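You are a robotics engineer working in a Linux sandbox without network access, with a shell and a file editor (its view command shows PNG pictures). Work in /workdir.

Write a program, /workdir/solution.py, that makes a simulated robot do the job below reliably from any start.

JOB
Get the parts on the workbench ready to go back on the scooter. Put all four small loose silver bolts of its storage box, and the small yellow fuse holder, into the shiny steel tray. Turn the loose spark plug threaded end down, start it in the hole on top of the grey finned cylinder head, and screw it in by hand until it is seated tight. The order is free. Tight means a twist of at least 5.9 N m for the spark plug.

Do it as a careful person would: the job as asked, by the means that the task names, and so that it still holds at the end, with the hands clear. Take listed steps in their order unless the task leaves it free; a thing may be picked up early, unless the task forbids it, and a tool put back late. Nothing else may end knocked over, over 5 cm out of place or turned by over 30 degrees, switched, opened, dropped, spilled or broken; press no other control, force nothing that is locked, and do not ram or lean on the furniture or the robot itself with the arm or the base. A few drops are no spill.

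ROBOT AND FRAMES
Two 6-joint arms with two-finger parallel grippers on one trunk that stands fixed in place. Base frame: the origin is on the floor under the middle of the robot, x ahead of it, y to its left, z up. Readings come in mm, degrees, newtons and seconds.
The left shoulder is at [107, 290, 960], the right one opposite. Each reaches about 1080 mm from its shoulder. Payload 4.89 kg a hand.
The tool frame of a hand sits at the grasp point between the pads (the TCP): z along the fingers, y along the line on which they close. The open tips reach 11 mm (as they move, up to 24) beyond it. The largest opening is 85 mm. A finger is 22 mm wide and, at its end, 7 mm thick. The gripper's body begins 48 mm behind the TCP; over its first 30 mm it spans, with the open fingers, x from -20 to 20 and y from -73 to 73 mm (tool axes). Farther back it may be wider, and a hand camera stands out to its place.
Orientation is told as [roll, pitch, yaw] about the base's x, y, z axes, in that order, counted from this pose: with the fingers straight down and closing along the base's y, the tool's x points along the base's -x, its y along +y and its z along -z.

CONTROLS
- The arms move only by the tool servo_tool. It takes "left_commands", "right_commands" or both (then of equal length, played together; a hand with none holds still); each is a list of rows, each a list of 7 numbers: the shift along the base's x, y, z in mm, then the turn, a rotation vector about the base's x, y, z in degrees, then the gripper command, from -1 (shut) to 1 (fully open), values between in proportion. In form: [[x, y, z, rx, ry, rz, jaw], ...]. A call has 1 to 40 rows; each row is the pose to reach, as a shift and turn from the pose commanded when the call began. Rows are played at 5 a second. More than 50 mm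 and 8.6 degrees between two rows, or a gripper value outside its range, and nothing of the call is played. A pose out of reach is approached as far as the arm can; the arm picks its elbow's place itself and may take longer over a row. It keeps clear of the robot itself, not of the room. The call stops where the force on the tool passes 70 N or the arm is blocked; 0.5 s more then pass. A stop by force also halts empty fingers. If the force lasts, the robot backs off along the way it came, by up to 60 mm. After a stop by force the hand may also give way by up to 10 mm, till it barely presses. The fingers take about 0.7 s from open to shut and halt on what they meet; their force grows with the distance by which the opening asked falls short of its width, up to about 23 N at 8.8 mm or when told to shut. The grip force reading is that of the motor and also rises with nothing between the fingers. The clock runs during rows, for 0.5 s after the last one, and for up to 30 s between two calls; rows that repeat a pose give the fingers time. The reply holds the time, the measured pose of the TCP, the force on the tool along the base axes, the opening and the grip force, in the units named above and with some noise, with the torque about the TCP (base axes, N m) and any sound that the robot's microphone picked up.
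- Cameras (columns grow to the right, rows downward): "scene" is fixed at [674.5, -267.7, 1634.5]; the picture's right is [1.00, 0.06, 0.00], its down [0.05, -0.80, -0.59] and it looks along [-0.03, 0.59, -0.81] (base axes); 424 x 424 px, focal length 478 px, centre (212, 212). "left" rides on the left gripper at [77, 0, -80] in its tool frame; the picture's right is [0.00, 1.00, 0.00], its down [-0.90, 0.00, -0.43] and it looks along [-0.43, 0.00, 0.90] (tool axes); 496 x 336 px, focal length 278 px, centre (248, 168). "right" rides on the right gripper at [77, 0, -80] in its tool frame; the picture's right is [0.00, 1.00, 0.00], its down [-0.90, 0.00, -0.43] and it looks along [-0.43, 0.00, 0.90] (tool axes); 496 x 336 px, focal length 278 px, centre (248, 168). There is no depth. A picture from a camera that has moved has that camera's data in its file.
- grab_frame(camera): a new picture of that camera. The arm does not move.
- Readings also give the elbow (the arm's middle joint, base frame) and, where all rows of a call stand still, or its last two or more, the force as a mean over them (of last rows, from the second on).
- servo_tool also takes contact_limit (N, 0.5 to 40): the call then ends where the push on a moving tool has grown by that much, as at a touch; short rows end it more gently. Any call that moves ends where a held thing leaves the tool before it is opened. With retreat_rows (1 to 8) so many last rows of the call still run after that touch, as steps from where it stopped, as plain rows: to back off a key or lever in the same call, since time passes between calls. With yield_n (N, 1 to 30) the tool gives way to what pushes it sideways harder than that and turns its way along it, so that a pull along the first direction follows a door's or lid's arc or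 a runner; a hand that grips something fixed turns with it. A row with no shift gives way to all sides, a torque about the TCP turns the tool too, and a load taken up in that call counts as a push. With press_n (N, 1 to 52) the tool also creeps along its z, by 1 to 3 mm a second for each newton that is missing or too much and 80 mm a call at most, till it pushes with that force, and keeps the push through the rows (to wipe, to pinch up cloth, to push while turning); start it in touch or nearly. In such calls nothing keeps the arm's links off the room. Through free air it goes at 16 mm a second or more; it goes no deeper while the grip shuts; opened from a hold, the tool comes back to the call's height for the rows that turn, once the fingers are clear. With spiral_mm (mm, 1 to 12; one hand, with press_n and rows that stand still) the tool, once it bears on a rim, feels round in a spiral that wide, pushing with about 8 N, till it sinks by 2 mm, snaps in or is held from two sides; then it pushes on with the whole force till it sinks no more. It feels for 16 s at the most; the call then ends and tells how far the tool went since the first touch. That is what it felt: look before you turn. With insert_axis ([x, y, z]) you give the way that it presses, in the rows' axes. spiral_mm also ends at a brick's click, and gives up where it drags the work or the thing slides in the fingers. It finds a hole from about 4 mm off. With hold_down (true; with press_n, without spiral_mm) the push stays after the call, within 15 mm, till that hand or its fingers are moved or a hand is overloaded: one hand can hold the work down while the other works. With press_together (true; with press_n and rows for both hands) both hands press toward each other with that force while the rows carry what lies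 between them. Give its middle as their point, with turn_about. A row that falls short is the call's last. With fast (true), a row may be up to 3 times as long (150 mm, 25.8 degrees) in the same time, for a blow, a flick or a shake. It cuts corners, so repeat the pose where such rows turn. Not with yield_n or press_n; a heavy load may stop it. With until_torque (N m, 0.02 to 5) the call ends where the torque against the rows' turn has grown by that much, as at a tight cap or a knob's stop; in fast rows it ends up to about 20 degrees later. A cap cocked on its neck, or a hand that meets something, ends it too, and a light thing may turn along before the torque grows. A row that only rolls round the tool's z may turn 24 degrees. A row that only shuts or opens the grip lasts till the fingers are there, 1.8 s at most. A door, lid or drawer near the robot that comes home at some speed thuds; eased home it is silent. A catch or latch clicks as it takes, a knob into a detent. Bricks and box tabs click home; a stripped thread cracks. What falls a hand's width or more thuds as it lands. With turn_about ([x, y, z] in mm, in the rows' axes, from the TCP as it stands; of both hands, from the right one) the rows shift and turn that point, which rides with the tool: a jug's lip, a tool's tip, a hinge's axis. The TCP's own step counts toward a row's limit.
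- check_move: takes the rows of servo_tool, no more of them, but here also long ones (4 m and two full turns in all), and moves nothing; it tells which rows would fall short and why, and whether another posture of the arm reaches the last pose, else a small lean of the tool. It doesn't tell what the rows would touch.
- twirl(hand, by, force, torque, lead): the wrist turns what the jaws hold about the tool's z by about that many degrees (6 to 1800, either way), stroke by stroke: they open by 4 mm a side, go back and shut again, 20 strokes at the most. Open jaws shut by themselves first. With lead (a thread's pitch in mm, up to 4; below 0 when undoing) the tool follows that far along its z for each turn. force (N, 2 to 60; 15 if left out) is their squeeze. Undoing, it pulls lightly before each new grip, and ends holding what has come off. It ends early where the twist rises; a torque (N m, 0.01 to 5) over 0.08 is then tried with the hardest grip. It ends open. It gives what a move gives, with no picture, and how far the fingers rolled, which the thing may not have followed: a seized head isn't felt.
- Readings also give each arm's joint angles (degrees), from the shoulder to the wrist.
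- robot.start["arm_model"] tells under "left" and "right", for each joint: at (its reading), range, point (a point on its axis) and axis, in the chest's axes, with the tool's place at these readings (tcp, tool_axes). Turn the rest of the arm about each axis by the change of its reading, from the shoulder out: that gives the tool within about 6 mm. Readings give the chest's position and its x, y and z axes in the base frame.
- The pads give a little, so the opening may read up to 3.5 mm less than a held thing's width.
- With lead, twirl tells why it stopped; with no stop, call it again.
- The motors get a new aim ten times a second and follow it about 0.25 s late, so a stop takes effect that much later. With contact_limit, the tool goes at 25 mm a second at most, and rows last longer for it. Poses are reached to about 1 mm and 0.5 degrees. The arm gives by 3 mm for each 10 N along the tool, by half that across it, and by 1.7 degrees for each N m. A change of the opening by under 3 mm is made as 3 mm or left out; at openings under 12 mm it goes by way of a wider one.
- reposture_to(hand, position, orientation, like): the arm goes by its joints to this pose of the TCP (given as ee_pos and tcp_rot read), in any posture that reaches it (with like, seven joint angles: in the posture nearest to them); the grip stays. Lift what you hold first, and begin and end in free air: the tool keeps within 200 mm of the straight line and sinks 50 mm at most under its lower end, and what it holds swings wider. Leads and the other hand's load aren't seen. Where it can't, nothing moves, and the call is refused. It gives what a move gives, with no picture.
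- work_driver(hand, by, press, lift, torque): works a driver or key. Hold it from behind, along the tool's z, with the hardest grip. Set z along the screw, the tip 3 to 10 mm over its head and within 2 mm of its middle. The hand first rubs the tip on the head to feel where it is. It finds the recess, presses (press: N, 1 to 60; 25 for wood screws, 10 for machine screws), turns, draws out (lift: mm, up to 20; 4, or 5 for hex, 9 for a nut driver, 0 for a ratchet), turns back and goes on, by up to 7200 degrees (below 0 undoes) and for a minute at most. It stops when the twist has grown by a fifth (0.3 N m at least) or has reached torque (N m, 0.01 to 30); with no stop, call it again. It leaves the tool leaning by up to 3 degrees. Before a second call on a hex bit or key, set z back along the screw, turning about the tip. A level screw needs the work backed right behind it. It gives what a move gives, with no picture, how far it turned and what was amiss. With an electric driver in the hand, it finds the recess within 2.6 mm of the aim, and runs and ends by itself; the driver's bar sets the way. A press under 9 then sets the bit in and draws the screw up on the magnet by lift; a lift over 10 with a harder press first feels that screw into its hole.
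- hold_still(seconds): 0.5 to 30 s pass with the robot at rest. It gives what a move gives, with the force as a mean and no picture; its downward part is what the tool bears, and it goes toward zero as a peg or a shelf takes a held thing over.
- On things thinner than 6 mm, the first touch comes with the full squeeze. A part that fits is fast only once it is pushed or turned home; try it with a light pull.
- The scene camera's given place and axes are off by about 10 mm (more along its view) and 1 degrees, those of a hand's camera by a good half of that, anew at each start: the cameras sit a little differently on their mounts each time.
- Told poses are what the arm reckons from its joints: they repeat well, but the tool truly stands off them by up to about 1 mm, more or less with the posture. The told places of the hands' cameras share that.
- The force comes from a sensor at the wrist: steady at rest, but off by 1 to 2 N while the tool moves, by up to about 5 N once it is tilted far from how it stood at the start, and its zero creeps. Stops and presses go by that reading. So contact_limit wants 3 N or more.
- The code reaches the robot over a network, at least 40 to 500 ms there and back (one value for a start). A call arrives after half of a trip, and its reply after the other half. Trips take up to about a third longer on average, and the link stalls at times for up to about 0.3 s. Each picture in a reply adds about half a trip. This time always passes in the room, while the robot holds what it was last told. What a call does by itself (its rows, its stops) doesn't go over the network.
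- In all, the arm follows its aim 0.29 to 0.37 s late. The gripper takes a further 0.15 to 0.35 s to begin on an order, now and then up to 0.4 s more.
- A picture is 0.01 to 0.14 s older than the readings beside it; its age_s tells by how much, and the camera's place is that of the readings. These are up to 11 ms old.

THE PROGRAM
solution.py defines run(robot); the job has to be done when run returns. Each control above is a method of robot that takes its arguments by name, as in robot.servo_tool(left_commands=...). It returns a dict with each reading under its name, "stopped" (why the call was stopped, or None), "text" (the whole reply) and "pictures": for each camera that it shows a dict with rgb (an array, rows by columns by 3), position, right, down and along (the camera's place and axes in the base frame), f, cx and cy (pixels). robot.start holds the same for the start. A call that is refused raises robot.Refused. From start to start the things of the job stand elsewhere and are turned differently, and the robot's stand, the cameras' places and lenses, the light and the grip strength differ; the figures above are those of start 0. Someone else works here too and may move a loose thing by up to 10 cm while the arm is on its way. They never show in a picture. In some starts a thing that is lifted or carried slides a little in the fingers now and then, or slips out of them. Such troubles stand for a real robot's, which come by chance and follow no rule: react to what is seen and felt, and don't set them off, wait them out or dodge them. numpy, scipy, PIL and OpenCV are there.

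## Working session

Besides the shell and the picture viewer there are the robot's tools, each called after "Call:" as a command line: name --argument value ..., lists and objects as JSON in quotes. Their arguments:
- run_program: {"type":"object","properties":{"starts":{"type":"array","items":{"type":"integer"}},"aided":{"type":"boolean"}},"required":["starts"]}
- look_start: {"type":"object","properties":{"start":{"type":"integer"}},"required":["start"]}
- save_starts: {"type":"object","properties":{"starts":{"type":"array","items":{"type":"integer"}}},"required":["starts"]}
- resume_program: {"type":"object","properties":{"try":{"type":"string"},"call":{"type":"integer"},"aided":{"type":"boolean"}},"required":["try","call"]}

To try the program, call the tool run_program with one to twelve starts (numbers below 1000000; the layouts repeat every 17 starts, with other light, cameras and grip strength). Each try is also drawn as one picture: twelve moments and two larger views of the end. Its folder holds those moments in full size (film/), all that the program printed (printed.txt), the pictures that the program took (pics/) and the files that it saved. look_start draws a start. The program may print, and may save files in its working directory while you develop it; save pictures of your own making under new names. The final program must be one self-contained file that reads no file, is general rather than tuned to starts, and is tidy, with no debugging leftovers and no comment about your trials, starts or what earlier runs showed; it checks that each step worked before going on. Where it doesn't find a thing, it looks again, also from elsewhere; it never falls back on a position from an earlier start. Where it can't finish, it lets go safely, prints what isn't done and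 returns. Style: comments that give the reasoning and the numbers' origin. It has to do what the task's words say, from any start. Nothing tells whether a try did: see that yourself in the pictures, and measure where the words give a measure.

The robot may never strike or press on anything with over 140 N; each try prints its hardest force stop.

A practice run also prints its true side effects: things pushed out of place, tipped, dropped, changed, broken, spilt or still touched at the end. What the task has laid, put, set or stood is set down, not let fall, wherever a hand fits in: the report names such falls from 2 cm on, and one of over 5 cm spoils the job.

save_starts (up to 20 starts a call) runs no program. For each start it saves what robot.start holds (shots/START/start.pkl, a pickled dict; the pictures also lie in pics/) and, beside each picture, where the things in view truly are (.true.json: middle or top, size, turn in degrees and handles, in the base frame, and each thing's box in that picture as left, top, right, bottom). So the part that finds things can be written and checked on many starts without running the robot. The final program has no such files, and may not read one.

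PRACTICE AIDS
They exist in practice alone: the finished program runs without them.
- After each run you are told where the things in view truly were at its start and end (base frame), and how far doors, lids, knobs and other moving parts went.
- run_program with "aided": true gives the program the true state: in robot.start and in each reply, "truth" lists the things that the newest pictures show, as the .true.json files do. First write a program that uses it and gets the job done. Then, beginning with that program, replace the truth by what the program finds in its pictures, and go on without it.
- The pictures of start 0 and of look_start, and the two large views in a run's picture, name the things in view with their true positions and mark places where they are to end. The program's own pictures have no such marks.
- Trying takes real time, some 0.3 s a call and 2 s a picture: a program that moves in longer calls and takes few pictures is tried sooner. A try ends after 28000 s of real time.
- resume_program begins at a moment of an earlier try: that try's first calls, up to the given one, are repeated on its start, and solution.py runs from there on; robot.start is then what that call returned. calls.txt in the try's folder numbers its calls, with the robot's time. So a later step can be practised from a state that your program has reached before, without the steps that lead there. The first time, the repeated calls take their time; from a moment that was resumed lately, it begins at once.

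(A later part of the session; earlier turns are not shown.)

View /workdir/v/a.png

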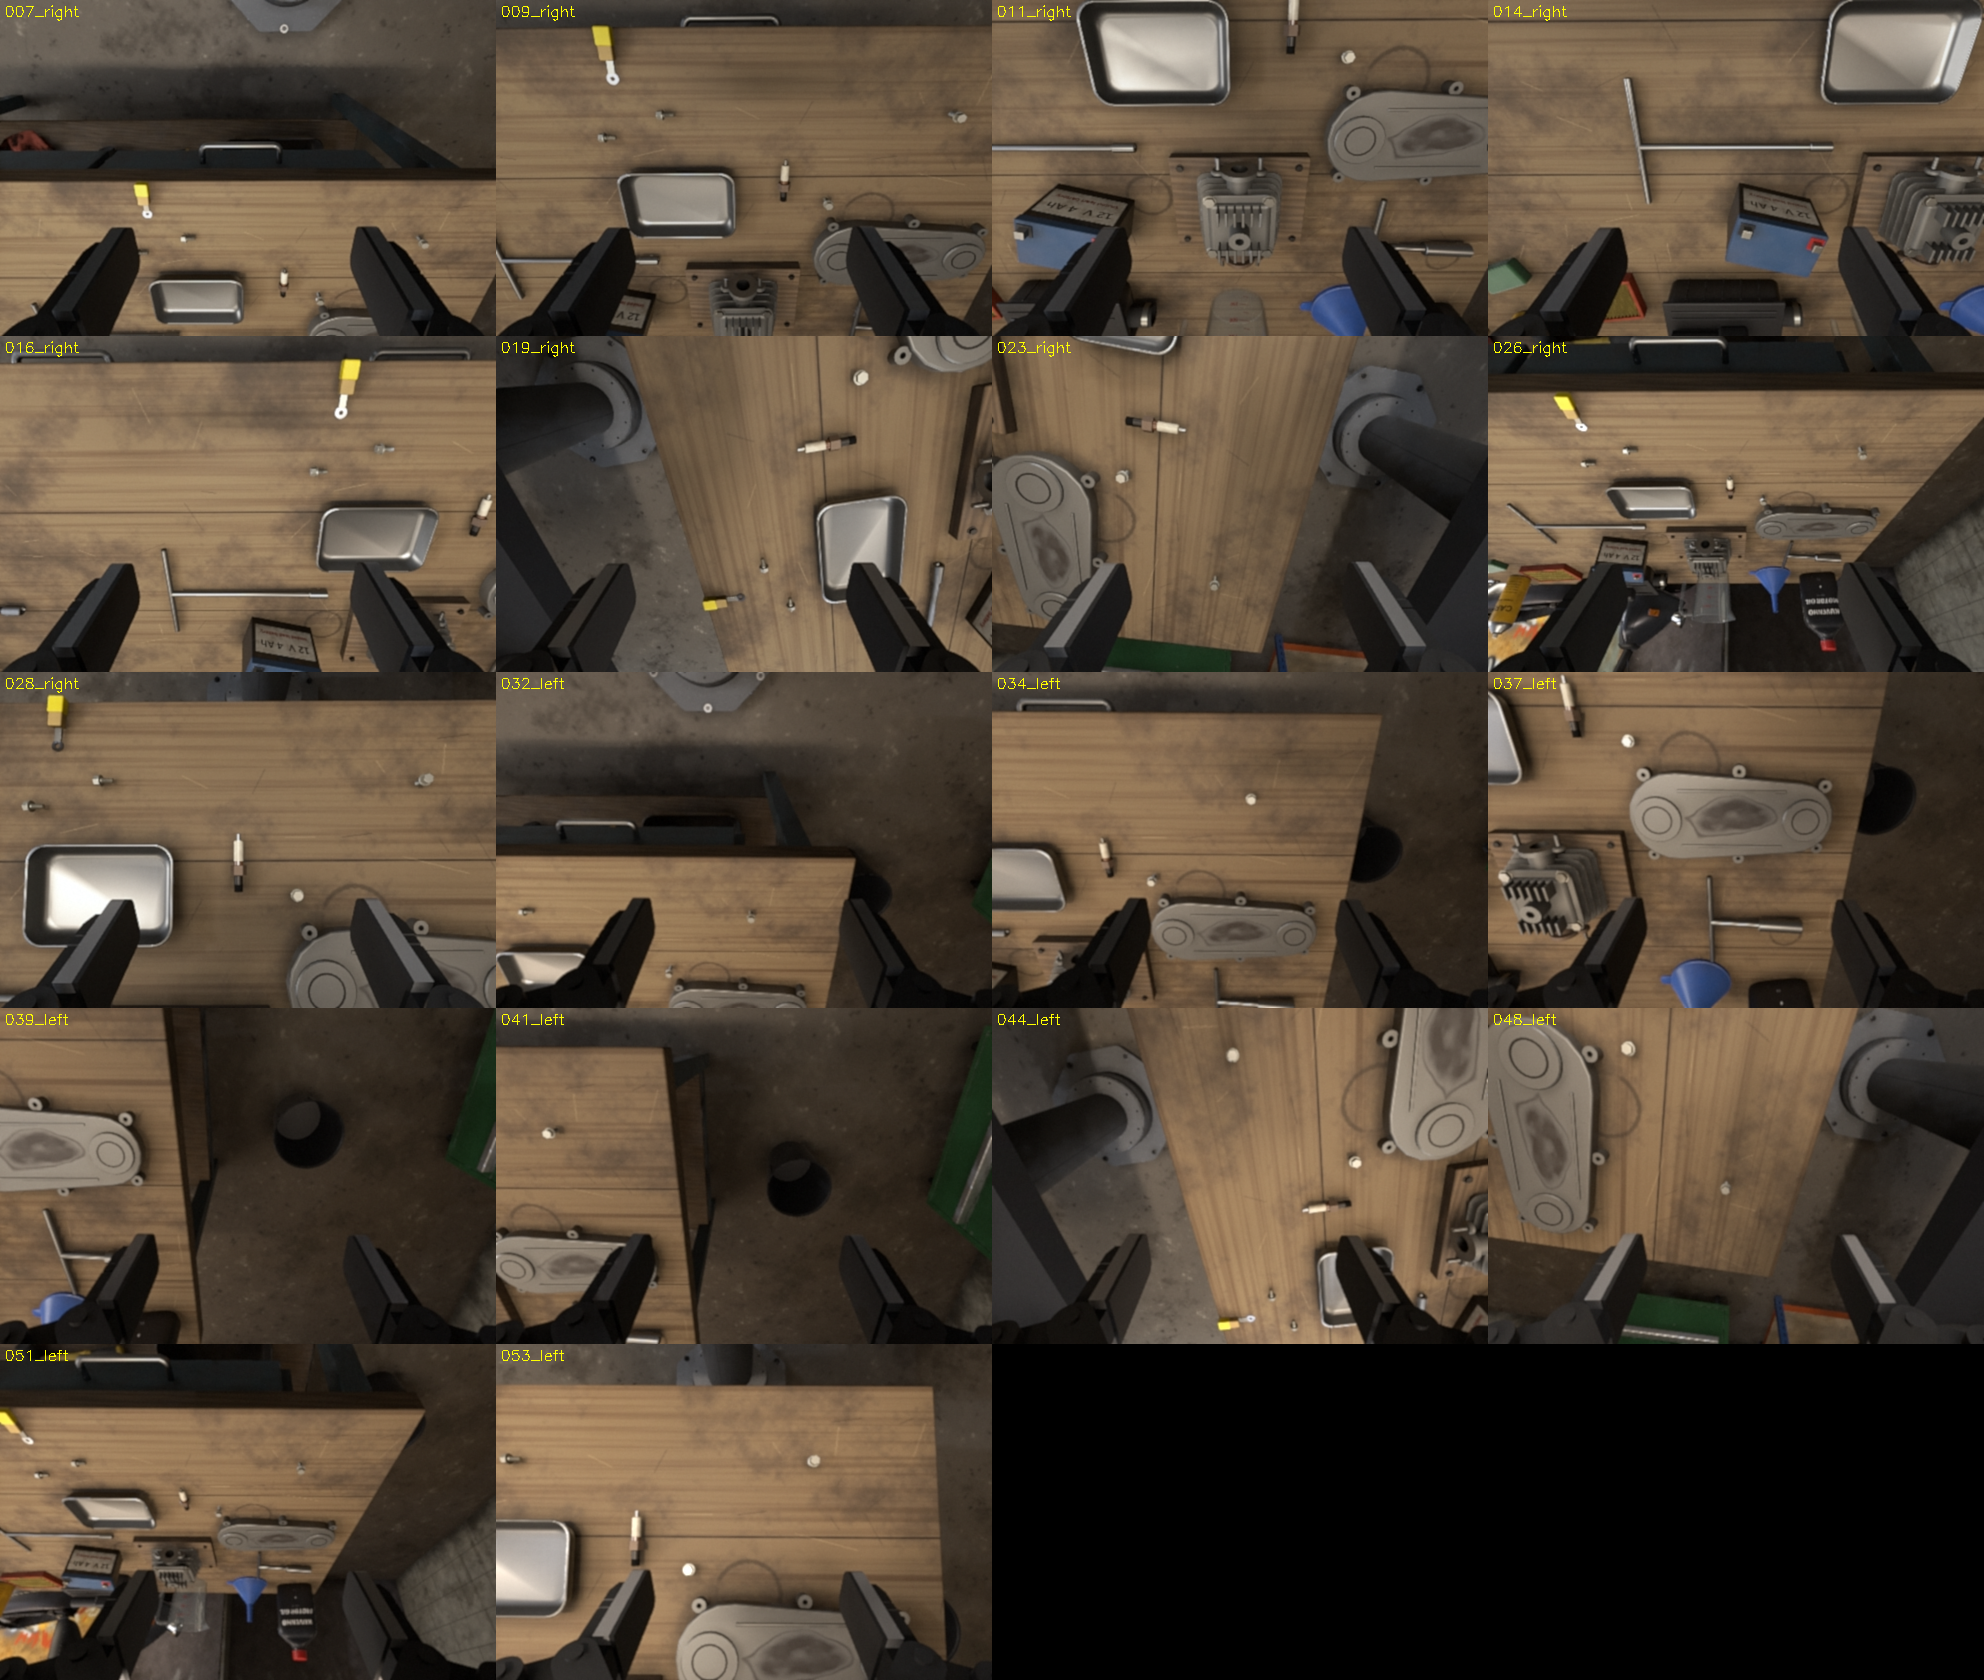

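View /workdir/v/b.png

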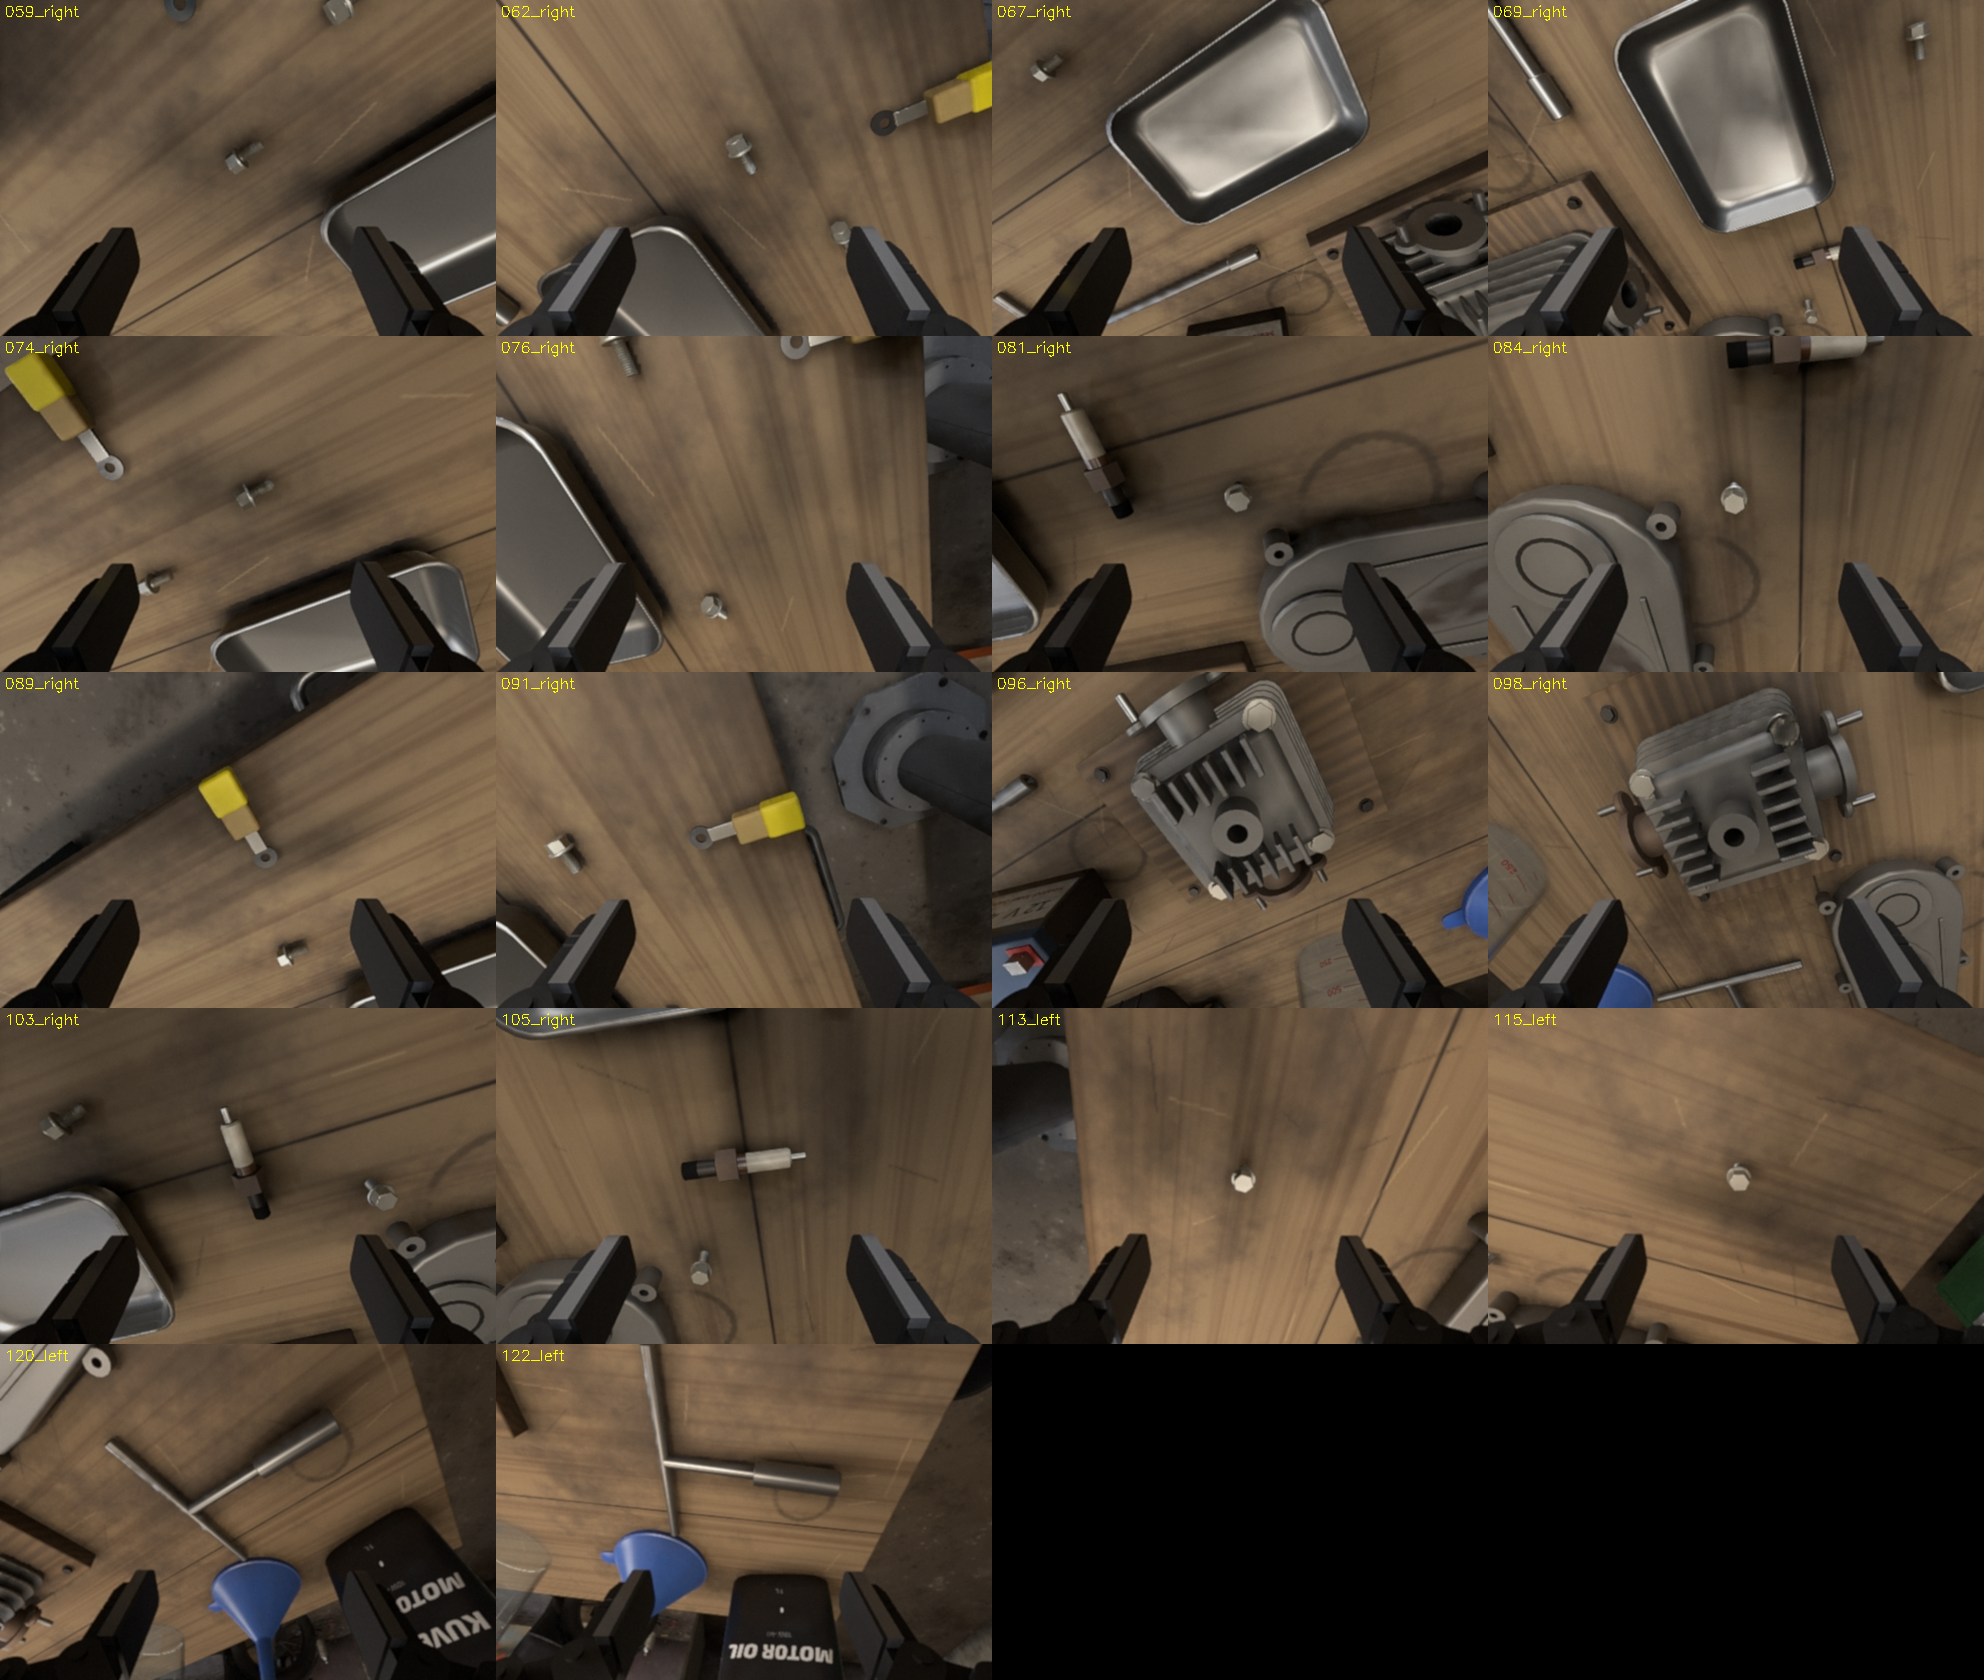

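Call:
run_program --starts '[18,19,20,21,22,24,25,26,27,28,29,31]' --aided true

```text
start 18: the program ran to its end; ended at 164 s after 100 calls; force stops 0; side effects: none; picture: runs/016_start18/film.png
truly, at the start (base frame, mm): box bolt middle [450.0, -107.0, 807.0], turned -93.0 degrees; parts tray middle [550.0, -20.0, 812.0], turned -90.0 degrees; box bolt middle [420.0, -27.0, 807.0], turned -96.0 degrees; box bolt middle [331.0, 251.0, 811.0], turned 37.0 degrees; box bolt middle [356.0, 1.0, 811.0], turned -106.0 degrees; fuse holder middle [517.0, 269.0, 806.0], turned 89.0 degrees; cylinder head middle [750.0, 70.0, 849.0], turned -90.0 degrees; drive case cover middle [650.0, 319.0, 813.0], turned -90.0 degrees; spark plug middle [516.0, 130.0, 808.0], turned -90.0 degrees; plug spanner middle [840.0, 357.0, 811.0], turned 0.0 degrees; 8 mm T-wrench middle [665.0, -202.0, 806.0], turned 0.0 degrees; scooter battery middle [770.0, -150.0, 850.0], turned -15.0 degrees
truly, at the end (base frame, mm): box bolt middle [450.0, -107.0, 807.0], turned -93.0 degrees; parts tray middle [550.0, -20.0, 812.0], turned -90.0 degrees; box bolt middle [420.0, -27.0, 807.0], turned -96.0 degrees; box bolt middle [331.0, 251.0, 811.0], turned 37.0 degrees; box bolt middle [356.0, 1.0, 811.0], turned -106.0 degrees; fuse holder middle [517.0, 269.0, 806.0], turned 89.0 degrees; cylinder head middle [750.0, 70.0, 849.0], turned -90.0 degrees
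truly, parts that move: left bench drawer slides from 0 (shut) to 340 (open) mm: 0 at the start, 0 to 0 on the way, 0 at the end
survey done 43.30287528038025 68.7
done 97.49411845207214 164.3

start 19: the program ran to its end; ended at 173 s after 100 calls; force stops 0; side effects: none; picture: runs/016_start19/film.png
truly, at the start (base frame, mm): box bolt middle [450.0, -207.0, 807.0], turned -93.0 degrees; parts tray middle [550.0, -120.0, 812.0], turned -90.0 degrees; box bolt middle [420.0, -127.0, 807.0], turned -96.0 degrees; box bolt middle [532.0, 63.0, 811.0], turned -63.0 degrees; box bolt middle [523.0, 240.0, 811.0], turned -27.0 degrees; fuse holder middle [362.0, 91.0, 806.0], turned -15.0 degrees; cylinder head middle [750.0, -30.0, 849.0], turned -90.0 degrees; scooter battery middle [770.0, -250.0, 850.0], turned -15.0 degrees; drive case cover middle [650.0, 219.0, 813.0], turned -90.0 degrees; 8 mm T-wrench middle [665.0, -302.0, 806.0], turned 0.0 degrees; plug spanner middle [840.0, 257.0, 811.0], turned 0.0 degrees; air box lid middle [980.0, -320.0, 871.0], turned -90.0 degrees; spark plug middle [516.0, 30.0, 808.0], turned -90.0 degrees; motor oil bottle middle [1010.0, 310.0, 911.0], turned -80.0 degrees; air filter box middle [980.0, -300.0, 825.0], turned -90.0 degrees; measuring jug middle [990.0, -50.0, 872.0], turned -90.0 degrees
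truly, at the end (base frame, mm): box bolt middle [450.0, -207.0, 807.0], turned -93.0 degrees; parts tray middle [550.0, -120.0, 812.0], turned -90.0 degrees; box bolt middle [420.0, -127.0, 807.0], turned -96.0 degrees; box bolt middle [532.0, 63.0, 811.0], turned -63.0 degrees; box bolt middle [523.0, 240.0, 811.0], turned -27.0 degrees; fuse holder middle [362.0, 91.0, 806.0], turned -15.0 degrees; cylinder head middle [750.0, -30.0, 849.0], turned -90.0 degrees
truly, parts that move: left bench drawer slides from 0 (shut) to 340 (open) mm: 0 at the start, 0 to 0 on the way, 0 at the end
survey done 44.45023536682129 74.4
done 99.59938955307007 172.6

start 20: the program ran to its end; ended at 168 s after 99 calls; force stops 0; side effects: none; picture: runs/016_start20/film.png
truly, at the start (base frame, mm): box bolt middle [500.0, -257.0, 807.0], turned -93.0 degrees; parts tray middle [600.0, -170.0, 812.0], turned -90.0 degrees; box bolt middle [470.0, -177.0, 807.0], turned -96.0 degrees; box bolt middle [702.0, -153.0, 811.0], turned -160.0 degrees; box bolt middle [532.0, 227.0, 811.0], turned -22.0 degrees; fuse holder middle [454.0, -57.0, 806.0], turned -23.0 degrees; cylinder head middle [800.0, -80.0, 849.0], turned -90.0 degrees; spark plug middle [566.0, -20.0, 808.0], turned -90.0 degrees; 8 mm T-wrench middle [715.0, -352.0, 806.0], turned 0.0 degrees; drive case cover middle [700.0, 169.0, 813.0], turned -90.0 degrees; scooter battery middle [820.0, -300.0, 850.0], turned -15.0 degrees
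truly, at the end (base frame, mm): box bolt middle [500.0, -257.0, 807.0], turned -93.0 degrees; parts tray middle [600.0, -170.0, 812.0], turned -90.0 degrees; box bolt middle [470.0, -177.0, 807.0], turned -96.0 degrees; box bolt middle [702.0, -153.0, 811.0], turned -160.0 degrees; box bolt middle [532.0, 227.0, 811.0], turned -22.0 degrees; fuse holder middle [454.0, -57.0, 806.0], turned -23.0 degrees; cylinder head middle [800.0, -80.0, 849.0], turned -90.0 degrees
truly, parts that move: left bench drawer slides from 0 (shut) to 340 (open) mm: 0 at the start, 0 to 0 on the way, 0 at the end
survey done 40.86793923377991 70.9
the left arm does not reach [ 905.  209. 1050.]
done 95.74404811859131 167.8

start 21: the program ran to its end; ended at 157 s after 100 calls; force stops 0; side effects: none; picture: runs/016_start21/film.png
truly, at the start (base frame, mm): box bolt middle [450.0, -207.0, 807.0], turned -93.0 degrees; parts tray middle [577.0, -92.0, 812.0], turned -177.0 degrees; box bolt middle [420.0, -127.0, 807.0], turned -96.0 degrees; box bolt middle [512.0, 128.0, 811.0], turned 52.0 degrees; box bolt middle [555.0, 221.0, 811.0], turned 156.0 degrees; fuse holder middle [365.0, -166.0, 806.0], turned -82.0 degrees; cylinder head middle [750.0, -30.0, 849.0], turned -90.0 degrees; drive case cover middle [650.0, 219.0, 813.0], turned -90.0 degrees; spark plug middle [516.0, 30.0, 808.0], turned -90.0 degrees; 8 mm T-wrench middle [665.0, -302.0, 806.0], turned 0.0 degrees; scooter battery middle [770.0, -250.0, 850.0], turned -15.0 degrees; plug spanner middle [840.0, 257.0, 811.0], turned 0.0 degrees
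truly, at the end (base frame, mm): box bolt middle [450.0, -207.0, 807.0], turned -93.0 degrees; parts tray middle [577.0, -92.0, 812.0], turned -177.0 degrees; box bolt middle [420.0, -127.0, 807.0], turned -96.0 degrees; box bolt middle [453.0, 53.0, 806.0], turned 99.0 degrees; box bolt middle [555.0, 221.0, 811.0], turned 156.0 degrees; fuse holder middle [365.0, -166.0, 806.0], turned -82.0 degrees; cylinder head middle [750.0, -30.0, 849.0], turned -90.0 degrees
truly, parts that move: left bench drawer slides from 0 (shut) to 340 (open) mm: 0 at the start, 0 to 0 on the way, 0 at the end
survey done 38.75562644004822 65.6
done 93.56997466087341 157.2

start 22: the program ran to its end; ended at 185 s after 100 calls; force stops 0; side effects: none; picture: runs/016_start22/film.png
truly, at the start (base frame, mm): box bolt middle [400.0, -57.0, 807.0], turned -93.0 degrees; parts tray middle [411.0, -168.0, 812.0], turned 25.0 degrees; box bolt middle [370.0, 23.0, 807.0], turned -96.0 degrees; box bolt middle [308.0, 92.0, 811.0], turned 159.0 degrees; box bolt middle [409.0, 20.0, 811.0], turned -148.0 degrees; fuse holder middle [370.0, 161.0, 806.0], turned -171.0 degrees; cylinder head middle [700.0, 120.0, 849.0], turned -90.0 degrees; 8 mm T-wrench middle [615.0, -152.0, 806.0], turned 0.0 degrees; scooter battery middle [720.0, -100.0, 850.0], turned -15.0 degrees; spark plug middle [466.0, 180.0, 808.0], turned -90.0 degrees; drive case cover middle [600.0, 369.0, 813.0], turned -90.0 degrees
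truly, at the end (base frame, mm): box bolt middle [400.0, -57.0, 807.0], turned -93.0 degrees; parts tray middle [411.0, -168.0, 812.0], turned 25.0 degrees; box bolt middle [370.0, 23.0, 807.0], turned -96.0 degrees; box bolt middle [308.0, 92.0, 811.0], turned 159.0 degrees; box bolt middle [409.0, 20.0, 811.0], turned -148.0 degrees; fuse holder middle [370.0, 161.0, 806.0], turned -171.0 degrees; cylinder head middle [700.0, 120.0, 849.0], turned -90.0 degrees; drive case cover middle [600.0, 369.0, 813.0], turned -90.0 degrees
truly, parts that move: right bench drawer slides from 0 (shut) to 340 (open) mm: 0 at the start, 0 to 0 on the way, 0 at the end; left bench drawer slides from 0 (shut) to 340 (open) mm: 0 at the start, 0 to 0 on the way, 0 at the end
survey done 47.257075786590576 77.8
done 105.96463418006897 184.6

start 24: the program ran to its end; ended at 160 s after 100 calls; force stops 0; side effects: none; picture: runs/016_start24/film.png
truly, at the start (base frame, mm): box bolt middle [400.0, -157.0, 807.0], turned -93.0 degrees; parts tray middle [500.0, -70.0, 812.0], turned -90.0 degrees; box bolt middle [370.0, -77.0, 807.0], turned -96.0 degrees; box bolt middle [454.0, -184.0, 811.0], turned -119.0 degrees; box bolt middle [478.0, 31.0, 811.0], turned 112.0 degrees; fuse holder middle [330.0, 172.0, 806.0], turned 99.0 degrees; cylinder head middle [700.0, 20.0, 849.0], turned -90.0 degrees; drive case cover middle [600.0, 269.0, 813.0], turned -90.0 degrees; 8 mm T-wrench middle [615.0, -252.0, 806.0], turned 0.0 degrees; scooter battery middle [720.0, -200.0, 850.0], turned -15.0 degrees; plug spanner middle [790.0, 307.0, 811.0], turned 0.0 degrees; spark plug middle [466.0, 80.0, 808.0], turned -90.0 degrees; air box lid middle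 [930.0, -270.0, 871.0], turned -90.0 degrees; motor oil bottle middle [960.0, 360.0, 911.0], turned -80.0 degrees; funnel middle [940.0, 200.0, 862.0], turned -90.0 degrees
truly, at the end (base frame, mm): box bolt middle [400.0, -157.0, 807.0], turned -93.0 degrees; parts tray middle [500.0, -70.0, 812.0], turned -90.0 degrees; box bolt middle [370.0, -77.0, 807.0], turned -96.0 degrees; box bolt middle [454.0, -184.0, 811.0], turned -119.0 degrees; box bolt middle [478.0, 31.0, 811.0], turned 112.0 degrees; fuse holder middle [330.0, 172.0, 806.0], turned 99.0 degrees; cylinder head middle [700.0, 20.0, 849.0], turned -90.0 degrees
truly, parts that move: left bench drawer slides from 0 (shut) to 340 (open) mm: 0 at the start, 0 to 0 on the way, 0 at the end
survey done 42.93735647201538 69.6
done 95.03980898857117 159.6

start 25: the program ran to its end; ended at 156 s after 100 calls; force stops 0; side effects: none; picture: runs/016_start25/film.png
truly, at the start (base frame, mm): box bolt middle [400.0, -257.0, 807.0], turned -93.0 degrees; parts tray middle [500.0, -170.0, 812.0], turned -90.0 degrees; box bolt middle [370.0, -177.0, 807.0], turned -96.0 degrees; box bolt middle [505.0, 53.0, 811.0], turned 142.0 degrees; box bolt middle [318.0, 133.0, 811.0], turned 99.0 degrees; fuse holder middle [286.0, -21.0, 806.0], turned -90.0 degrees; cylinder head middle [700.0, -80.0, 849.0], turned -90.0 degrees; scooter battery middle [720.0, -300.0, 850.0], turned -15.0 degrees; drive case cover middle [600.0, 169.0, 813.0], turned -90.0 degrees; 8 mm T-wrench middle [615.0, -352.0, 806.0], turned 0.0 degrees; spark plug middle [466.0, -20.0, 808.0], turned -90.0 degrees; plug spanner middle [790.0, 207.0, 811.0], turned 0.0 degrees
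truly, at the end (base frame, mm): box bolt middle [400.0, -257.0, 807.0], turned -93.0 degrees; parts tray middle [500.0, -170.0, 812.0], turned -90.0 degrees; box bolt middle [370.0, -177.0, 807.0], turned -96.0 degrees; box bolt middle [505.0, 53.0, 811.0], turned 142.0 degrees; box bolt middle [318.0, 133.0, 811.0], turned 99.0 degrees; fuse holder middle [286.0, -21.0, 806.0], turned -90.0 degrees; cylinder head middle [700.0, -80.0, 849.0], turned -90.0 degrees; 8 mm T-wrench middle [615.0, -352.0, 806.0], turned 0.0 degrees
truly, parts that move: left bench drawer slides from 0 (shut) to 340 (open) mm: 0 at the start, 0 to 0 on the way, 0 at the end
survey done 38.72115230560303 65.9
done 91.92978763580322 155.6

start 26: the program ran to its end; ended at 165 s after 100 calls; force stops 0; side effects: none; picture: runs/016_start26/film.png
truly, at the start (base frame, mm): box bolt middle [350.0, -7.0, 807.0], turned -93.0 degrees; parts tray middle [450.0, 80.0, 812.0], turned -90.0 degrees; box bolt middle [320.0, 73.0, 807.0], turned -96.0 degrees; box bolt middle [313.0, 286.0, 811.0], turned -168.0 degrees; box bolt middle [307.0, 248.0, 811.0], turned 31.0 degrees; fuse holder middle [339.0, 390.0, 806.0], turned -80.0 degrees; cylinder head middle [650.0, 170.0, 849.0], turned -90.0 degrees; drive case cover middle [550.0, 419.0, 813.0], turned -90.0 degrees; scooter battery middle [670.0, -50.0, 850.0], turned -15.0 degrees; 8 mm T-wrench middle [565.0, -102.0, 806.0], turned 0.0 degrees; plug spanner middle [740.0, 457.0, 811.0], turned 0.0 degrees; spark plug middle [416.0, 230.0, 808.0], turned -90.0 degrees; motor oil bottle middle [910.0, 510.0, 911.0], turned -80.0 degrees
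truly, at the end (base frame, mm): box bolt middle [350.0, -7.0, 807.0], turned -93.0 degrees; parts tray middle [450.0, 80.0, 812.0], turned -90.0 degrees; box bolt middle [320.0, 73.0, 807.0], turned -96.0 degrees; box bolt middle [313.0, 286.0, 811.0], turned -168.0 degrees; box bolt middle [307.0, 248.0, 811.0], turned 31.0 degrees; fuse holder middle [339.0, 390.0, 806.0], turned -80.0 degrees; cylinder head middle [650.0, 170.0, 849.0], turned -90.0 degrees; drive case cover middle [550.0, 419.0, 813.0], turned -90.0 degrees; spark plug middle [416.0, 230.0, 808.0], turned -90.0 degrees
truly, parts that move: left bench drawer slides from 0 (shut) to 340 (open) mm: 0 at the start, 0 to 0 on the way, 0 at the end
survey done 45.3789267539978 71.9
done 100.87414908409119 165.4

start 27: the program ran to its end; ended at 171 s after 99 calls; force stops 0; side effects: none; picture: runs/016_start27/film.png
truly, at the start (base frame, mm): box bolt middle [500.0, -257.0, 807.0], turned -93.0 degrees; parts tray middle [600.0, -115.0, 812.0], turned 167.0 degrees; box bolt middle [470.0, -177.0, 807.0], turned -96.0 degrees; box bolt middle [486.0, 14.0, 811.0], turned 101.0 degrees; box bolt middle [485.0, 210.0, 811.0], turned 83.0 degrees; fuse holder middle [559.0, 51.0, 806.0], turned -59.0 degrees; cylinder head middle [800.0, -80.0, 849.0], turned -90.0 degrees; drive case cover middle [700.0, 169.0, 813.0], turned -90.0 degrees; 8 mm T-wrench middle [715.0, -352.0, 806.0], turned 0.0 degrees; scooter battery middle [820.0, -300.0, 850.0], turned -15.0 degrees; spark plug middle [566.0, -20.0, 808.0], turned -90.0 degrees; plug spanner middle [890.0, 207.0, 811.0], turned 0.0 degrees
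truly, at the end (base frame, mm): box bolt middle [500.0, -257.0, 807.0], turned -93.0 degrees; parts tray middle [600.0, -115.0, 812.0], turned 167.0 degrees; box bolt middle [470.0, -177.0, 807.0], turned -96.0 degrees; box bolt middle [486.0, 14.0, 811.0], turned 101.0 degrees; box bolt middle [485.0, 210.0, 811.0], turned 83.0 degrees; fuse holder middle [559.0, 51.0, 806.0], turned -59.0 degrees; cylinder head middle [800.0, -80.0, 849.0], turned -90.0 degrees
truly, parts that move: left bench drawer slides from 0 (shut) to 340 (open) mm: 0 at the start, 0 to 0 on the way, 0 at the end
survey done 44.77667832374573 73.6
the left arm does not reach [ 904.  209. 1050.]
done 101.57793045043945 170.8

start 28: the program ran to its end; ended at 153 s after 100 calls; force stops 0; side effects: none; picture: runs/016_start28/film.png
truly, at the start (base frame, mm): box bolt middle [350.0, -307.0, 807.0], turned -93.0 degrees; parts tray middle [450.0, -220.0, 812.0], turned -90.0 degrees; box bolt middle [320.0, -227.0, 807.0], turned -96.0 degrees; box bolt middle [303.0, 35.0, 811.0], turned -102.0 degrees; box bolt middle [373.0, -144.0, 811.0], turned -133.0 degrees; fuse holder middle [365.0, 16.0, 806.0], turned -2.0 degrees; cylinder head middle [650.0, -130.0, 849.0], turned -90.0 degrees; 8 mm T-wrench middle [565.0, -402.0, 806.0], turned 0.0 degrees; scooter battery middle [670.0, -350.0, 850.0], turned -15.0 degrees; drive case cover middle [550.0, 119.0, 813.0], turned -90.0 degrees; spark plug middle [416.0, -70.0, 808.0], turned -90.0 degrees; air box lid middle [880.0, -420.0, 871.0], turned -90.0 degrees; plug spanner middle [740.0, 157.0, 811.0], turned 0.0 degrees; air filter box middle [880.0, -400.0, 825.0], turned -90.0 degrees
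truly, at the end (base frame, mm): box bolt middle [350.0, -307.0, 807.0], turned -93.0 degrees; parts tray middle [450.0, -220.0, 812.0], turned -90.0 degrees; box bolt middle [320.0, -227.0, 807.0], turned -96.0 degrees; box bolt middle [303.0, 35.0, 811.0], turned -102.0 degrees; box bolt middle [373.0, -144.0, 811.0], turned -133.0 degrees; fuse holder middle [365.0, 16.0, 806.0], turned -2.0 degrees; cylinder head middle [650.0, -130.0, 849.0], turned -90.0 degrees; 8 mm T-wrench middle [565.0, -402.0, 806.0], turned 0.0 degrees
truly, parts that move: left bench drawer slides from 0 (shut) to 340 (open) mm: 0 at the start, 0 to 0 on the way, 0 at the end
survey done 42.37407207489014 66.3
done 95.34170651435852 153.0

start 29: the program ran to its end; ended at 160 s after 100 calls; force stops 0; side effects: none; picture: runs/016_start29/film.png
truly, at the start (base frame, mm): box bolt middle [747.0, -111.0, 807.0], turned -48.0 degrees; parts tray middle [757.0, 21.0, 812.0], turned -45.0 degrees; box bolt middle [669.0, -75.0, 807.0], turned -51.0 degrees; box bolt middle [639.0, -132.0, 811.0], turned 145.0 degrees; box bolt middle [514.0, -2.0, 811.0], turned -23.0 degrees; fuse holder middle [466.0, 64.0, 806.0], turned 9.0 degrees; cylinder head middle [834.0, 226.0, 849.0], turned -45.0 degrees; drive case cover middle [588.0, 332.0, 813.0], turned -45.0 degrees; spark plug middle [626.0, 103.0, 808.0], turned -45.0 degrees; plug spanner middle [695.0, 493.0, 811.0], turned 45.0 degrees; funnel middle [877.0, 523.0, 862.0], turned -45.0 degrees; motor oil bottle middle [778.0, 651.0, 911.0], turned -35.0 degrees
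truly, at the end (base frame, mm): box bolt middle [747.0, -111.0, 807.0], turned -48.0 degrees; parts tray middle [757.0, 21.0, 812.0], turned -45.0 degrees; box bolt middle [669.0, -75.0, 807.0], turned -51.0 degrees; box bolt middle [639.0, -132.0, 811.0], turned 145.0 degrees; box bolt middle [514.0, -2.0, 811.0], turned -23.0 degrees; fuse holder middle [466.0, 64.0, 806.0], turned 9.0 degrees; cylinder head middle [834.0, 226.0, 849.0], turned -45.0 degrees; drive case cover middle [588.0, 332.0, 813.0], turned -45.0 degrees
truly, parts that move: left bench drawer slides from 0 (shut) to 340 (open) mm: 0 at the start, 0 to 0 on the way, 0 at the end
survey done 39.863001585006714 69.0
done 94.57838916778564 160.4

start 31: the program ran to its end; ended at 156 s after 100 calls; force stops 0; side effects: none; picture: runs/016_start31/film.png
truly, at the start (base frame, mm): box bolt middle [450.0, -7.0, 807.0], turned -93.0 degrees; parts tray middle [550.0, 80.0, 812.0], turned -90.0 degrees; box bolt middle [420.0, 73.0, 807.0], turned -96.0 degrees; box bolt middle [508.0, -30.0, 811.0], turned 130.0 degrees; box bolt middle [441.0, 273.0, 811.0], turned 37.0 degrees; fuse holder middle [360.0, 204.0, 806.0], turned -1.0 degrees; cylinder head middle [750.0, 170.0, 849.0], turned -90.0 degrees; drive case cover middle [650.0, 419.0, 813.0], turned -90.0 degrees; spark plug middle [516.0, 230.0, 808.0], turned -90.0 degrees; 8 mm T-wrench middle [665.0, -102.0, 806.0], turned 0.0 degrees; scooter battery middle [770.0, -50.0, 850.0], turned -15.0 degrees; plug spanner middle [840.0, 457.0, 811.0], turned 0.0 degrees
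truly, at the end (base frame, mm): box bolt middle [450.0, -7.0, 807.0], turned -93.0 degrees; parts tray middle [550.0, 80.0, 812.0], turned -90.0 degrees; box bolt middle [420.0, 73.0, 807.0], turned -96.0 degrees; box bolt middle [508.0, -30.0, 811.0], turned 130.0 degrees; box bolt middle [441.0, 273.0, 811.0], turned 37.0 degrees; fuse holder middle [360.0, 204.0, 806.0], turned -1.0 degrees; cylinder head middle [750.0, 170.0, 849.0], turned -90.0 degrees
truly, parts that move: left bench drawer slides from 0 (shut) to 340 (open) mm: 0 at the start, 0 to 0 on the way, 0 at the end
survey done 40.978212118148804 65.2
done 93.92707467079163 156.3
```

Call:
run_program --starts '[32,33,34,9,16,12]' --aided true

```text
start 32: the program ran to its end; ended at 156 s after 100 calls; force stops 0; side effects: none; picture: runs/017_start32/film.png
truly, at the start (base frame, mm): box bolt middle [400.0, 43.0, 807.0], turned -93.0 degrees; parts tray middle [500.0, 130.0, 812.0], turned -90.0 degrees; box bolt middle [370.0, 123.0, 807.0], turned -96.0 degrees; box bolt middle [422.0, 122.0, 811.0], turned -5.0 degrees; box bolt middle [604.0, 249.0, 811.0], turned 89.0 degrees; fuse holder middle [353.0, 267.0, 806.0], turned 42.0 degrees; cylinder head middle [700.0, 220.0, 849.0], turned -90.0 degrees; scooter battery middle [720.0, 0.0, 850.0], turned -15.0 degrees; 8 mm T-wrench middle [615.0, -52.0, 806.0], turned 0.0 degrees; drive case cover middle [600.0, 469.0, 813.0], turned -90.0 degrees; spark plug middle [466.0, 280.0, 808.0], turned -90.0 degrees; air box lid middle [930.0, -70.0, 871.0], turned -90.0 degrees
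truly, at the end (base frame, mm): box bolt middle [400.0, 43.0, 807.0], turned -93.0 degrees; parts tray middle [500.0, 130.0, 812.0], turned -90.0 degrees; box bolt middle [370.0, 123.0, 807.0], turned -96.0 degrees; box bolt middle [422.0, 122.0, 811.0], turned -5.0 degrees; box bolt middle [604.0, 249.0, 811.0], turned 89.0 degrees; fuse holder middle [353.0, 267.0, 806.0], turned 42.0 degrees; cylinder head middle [700.0, 220.0, 849.0], turned -90.0 degrees; spark plug middle [466.0, 280.0, 808.0], turned -90.0 degrees; drive case cover middle [600.0, 469.0, 813.0], turned -90.0 degrees
truly, parts that move: left bench drawer slides from 0 (shut) to 340 (open) mm: 0 at the start, 0 to 0 on the way, 0 at the end
survey done 41.52483606338501 66.3
done 95.75429320335388 155.8

start 33: the program ran to its end; ended at 191 s after 100 calls; force stops 0; side effects: none; picture: runs/017_start33/film.png
truly, at the start (base frame, mm): box bolt middle [400.0, -257.0, 807.0], turned -93.0 degrees; parts tray middle [481.0, -109.0, 812.0], turned -5.0 degrees; box bolt middle [370.0, -177.0, 807.0], turned -96.0 degrees; box bolt middle [390.0, 33.0, 811.0], turned -148.0 degrees; box bolt middle [461.0, 293.0, 811.0], turned -62.0 degrees; fuse holder middle [376.0, 113.0, 806.0], turned -165.0 degrees; cylinder head middle [700.0, -80.0, 849.0], turned -90.0 degrees; scooter battery middle [720.0, -300.0, 850.0], turned -15.0 degrees; drive case cover middle [600.0, 169.0, 813.0], turned -90.0 degrees; 8 mm T-wrench middle [615.0, -352.0, 806.0], turned 0.0 degrees; spark plug middle [466.0, -20.0, 808.0], turned -90.0 degrees; plug spanner middle [790.0, 207.0, 811.0], turned 0.0 degrees; air box lid middle [930.0, -370.0, 871.0], turned -90.0 degrees
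truly, at the end (base frame, mm): box bolt middle [400.0, -257.0, 807.0], turned -93.0 degrees; parts tray middle [481.0, -109.0, 812.0], turned -5.0 degrees; box bolt middle [366.0, -109.0, 806.0], turned -42.0 degrees; box bolt middle [390.0, 33.0, 811.0], turned -148.0 degrees; box bolt middle [461.0, 293.0, 811.0], turned -62.0 degrees; fuse holder middle [376.0, 113.0, 806.0], turned -165.0 degrees; cylinder head middle [700.0, -80.0, 849.0], turned -90.0 degrees; 8 mm T-wrench middle [615.0, -352.0, 806.0], turned 0.0 degrees
truly, parts that move: left bench drawer slides from 0 (shut) to 340 (open) mm: 0 at the start, 0 to 0 on the way, 0 at the end
survey done 48.18594717979431 81.0
done 109.88918280601501 190.9

start 34: the program ran to its end; ended at 165 s after 100 calls; force stops 0; side effects: none; picture: runs/017_start34/film.png
truly, at the start (base frame, mm): box bolt middle [818.0, 31.0, 807.0], turned -48.0 degrees; parts tray middle [827.0, 163.0, 812.0], turned -45.0 degrees; box bolt middle [740.0, 66.0, 807.0], turned -51.0 degrees; box bolt middle [650.0, 39.0, 811.0], turned 18.0 degrees; box bolt middle [598.0, 143.0, 811.0], turned 109.0 degrees; fuse holder middle [812.0, 321.0, 806.0], turned -2.0 degrees; cylinder head middle [905.0, 368.0, 849.0], turned -45.0 degrees; drive case cover middle [658.0, 473.0, 813.0], turned -45.0 degrees; spark plug middle [697.0, 245.0, 808.0], turned -45.0 degrees; plug spanner middle [766.0, 635.0, 811.0], turned 45.0 degrees
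truly, at the end (base frame, mm): box bolt middle [818.0, 31.0, 807.0], turned -48.0 degrees; parts tray middle [827.0, 163.0, 812.0], turned -45.0 degrees; box bolt middle [740.0, 66.0, 807.0], turned -51.0 degrees; box bolt middle [650.0, 39.0, 811.0], turned 18.0 degrees; box bolt middle [598.0, 143.0, 811.0], turned 109.0 degrees; fuse holder middle [812.0, 321.0, 806.0], turned -2.0 degrees; cylinder head middle [905.0, 368.0, 849.0], turned -45.0 degrees
truly, parts that move: left bench drawer slides from 0 (shut) to 340 (open) mm: 0 at the start, 0 to 0 on the way, 0 at the end; right bench drawer slides from 0 (shut) to 340 (open) mm: 0 at the start, 0 to 0 on the way, 0 at the end
survey done 43.62387561798096 68.5
done 102.51684951782227 165.1

start 9: the program ran to its end; ended at 169 s after 100 calls; force stops 0; side effects: none; picture: runs/017_start9/film.png
truly, at the start (base frame, mm): box bolt middle [350.0, -7.0, 807.0], turned -93.0 degrees; parts tray middle [450.0, 80.0, 812.0], turned -90.0 degrees; box bolt middle [320.0, 73.0, 807.0], turned -96.0 degrees; box bolt middle [313.0, 286.0, 811.0], turned -168.0 degrees; box bolt middle [307.0, 248.0, 811.0], turned 31.0 degrees; fuse holder middle [339.0, 390.0, 806.0], turned -80.0 degrees; cylinder head middle [650.0, 170.0, 849.0], turned -90.0 degrees; drive case cover middle [550.0, 419.0, 813.0], turned -90.0 degrees; scooter battery middle [670.0, -50.0, 850.0], turned -15.0 degrees; spark plug middle [416.0, 230.0, 808.0], turned -90.0 degrees; 8 mm T-wrench middle [565.0, -102.0, 806.0], turned 0.0 degrees; plug spanner middle [740.0, 457.0, 811.0], turned 0.0 degrees
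truly, at the end (base frame, mm): box bolt middle [350.0, -7.0, 807.0], turned -93.0 degrees; parts tray middle [450.0, 80.0, 812.0], turned -90.0 degrees; box bolt middle [320.0, 73.0, 807.0], turned -96.0 degrees; box bolt middle [313.0, 286.0, 811.0], turned -168.0 degrees; box bolt middle [307.0, 248.0, 811.0], turned 31.0 degrees; fuse holder middle [339.0, 390.0, 806.0], turned -80.0 degrees; cylinder head middle [650.0, 170.0, 849.0], turned -90.0 degrees; drive case cover middle [550.0, 419.0, 813.0], turned -90.0 degrees; spark plug middle [416.0, 230.0, 808.0], turned -90.0 degrees
truly, parts that move: left bench drawer slides from 0 (shut) to 340 (open) mm: 0 at the start, 0 to 0 on the way, 0 at the end
survey done 44.808740854263306 70.5
done 104.5106360912323 168.6

start 16: the program ran to its end; ended at 178 s after 100 calls; force stops 0; side effects: none; picture: runs/017_start16/film.png
truly, at the start (base frame, mm): box bolt middle [400.0, -257.0, 807.0], turned -93.0 degrees; parts tray middle [481.0, -109.0, 812.0], turned -5.0 degrees; box bolt middle [370.0, -177.0, 807.0], turned -96.0 degrees; box bolt middle [390.0, 33.0, 811.0], turned -148.0 degrees; box bolt middle [461.0, 293.0, 811.0], turned -62.0 degrees; fuse holder middle [376.0, 113.0, 806.0], turned -165.0 degrees; cylinder head middle [700.0, -80.0, 849.0], turned -90.0 degrees; scooter battery middle [720.0, -300.0, 850.0], turned -15.0 degrees; drive case cover middle [600.0, 169.0, 813.0], turned -90.0 degrees; 8 mm T-wrench middle [615.0, -352.0, 806.0], turned 0.0 degrees; plug spanner middle [790.0, 207.0, 811.0], turned 0.0 degrees; spark plug middle [466.0, -20.0, 808.0], turned -90.0 degrees; motor oil bottle middle [960.0, 260.0, 911.0], turned -80.0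 degrees; funnel middle [940.0, 100.0, 862.0], turned -90.0 degrees
truly, at the end (base frame, mm): box bolt middle [463.0, -282.0, 806.0], turned 2.0 degrees; parts tray middle [481.0, -109.0, 812.0], turned -5.0 degrees; box bolt middle [370.0, -177.0, 807.0], turned -96.0 degrees; box bolt middle [390.0, 33.0, 811.0], turned -148.0 degrees; box bolt middle [461.0, 293.0, 811.0], turned -62.0 degrees; fuse holder middle [376.0, 113.0, 806.0], turned -165.0 degrees; cylinder head middle [700.0, -80.0, 849.0], turned -90.0 degrees; 8 mm T-wrench middle [615.0, -352.0, 806.0], turned 0.0 degrees
truly, parts that move: left bench drawer slides from 0 (shut) to 340 (open) mm: 0 at the start, 0 to 0 on the way, 0 at the end
survey done 46.01690888404846 77.9
done 104.71517634391785 178.1

start 12: the program ran to its end; ended at 162 s after 100 calls; force stops 0; side effects: none; picture: runs/017_start12/film.png
truly, at the start (base frame, mm): box bolt middle [747.0, -111.0, 807.0], turned -48.0 degrees; parts tray middle [757.0, 21.0, 812.0], turned -45.0 degrees; box bolt middle [669.0, -75.0, 807.0], turned -51.0 degrees; box bolt middle [639.0, -132.0, 811.0], turned 145.0 degrees; box bolt middle [514.0, -2.0, 811.0], turned -23.0 degrees; fuse holder middle [466.0, 64.0, 806.0], turned 9.0 degrees; cylinder head middle [834.0, 226.0, 849.0], turned -45.0 degrees; drive case cover middle [588.0, 332.0, 813.0], turned -45.0 degrees; plug spanner middle [695.0, 493.0, 811.0], turned 45.0 degrees; spark plug middle [626.0, 103.0, 808.0], turned -45.0 degrees; motor oil bottle middle [778.0, 651.0, 911.0], turned -35.0 degrees; funnel middle [877.0, 523.0, 862.0], turned -45.0 degrees; measuring jug middle [1018.0, 382.0, 872.0], turned -45.0 degrees
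truly, at the end (base frame, mm): box bolt middle [747.0, -111.0, 807.0], turned -48.0 degrees; parts tray middle [757.0, 21.0, 812.0], turned -45.0 degrees; box bolt middle [669.0, -75.0, 807.0], turned -51.0 degrees; box bolt middle [639.0, -132.0, 811.0], turned 145.0 degrees; box bolt middle [514.0, -2.0, 811.0], turned -23.0 degrees; fuse holder middle [466.0, 64.0, 806.0], turned 9.0 degrees; cylinder head middle [834.0, 226.0, 849.0], turned -45.0 degrees; drive case cover middle [588.0, 332.0, 813.0], turned -45.0 degrees
truly, parts that move: left bench drawer slides from 0 (shut) to 340 (open) mm: 0 at the start, 0 to 0 on the way, 0 at the end
survey done 41.87705373764038 66.6
done 100.20423078536987 161.5
```

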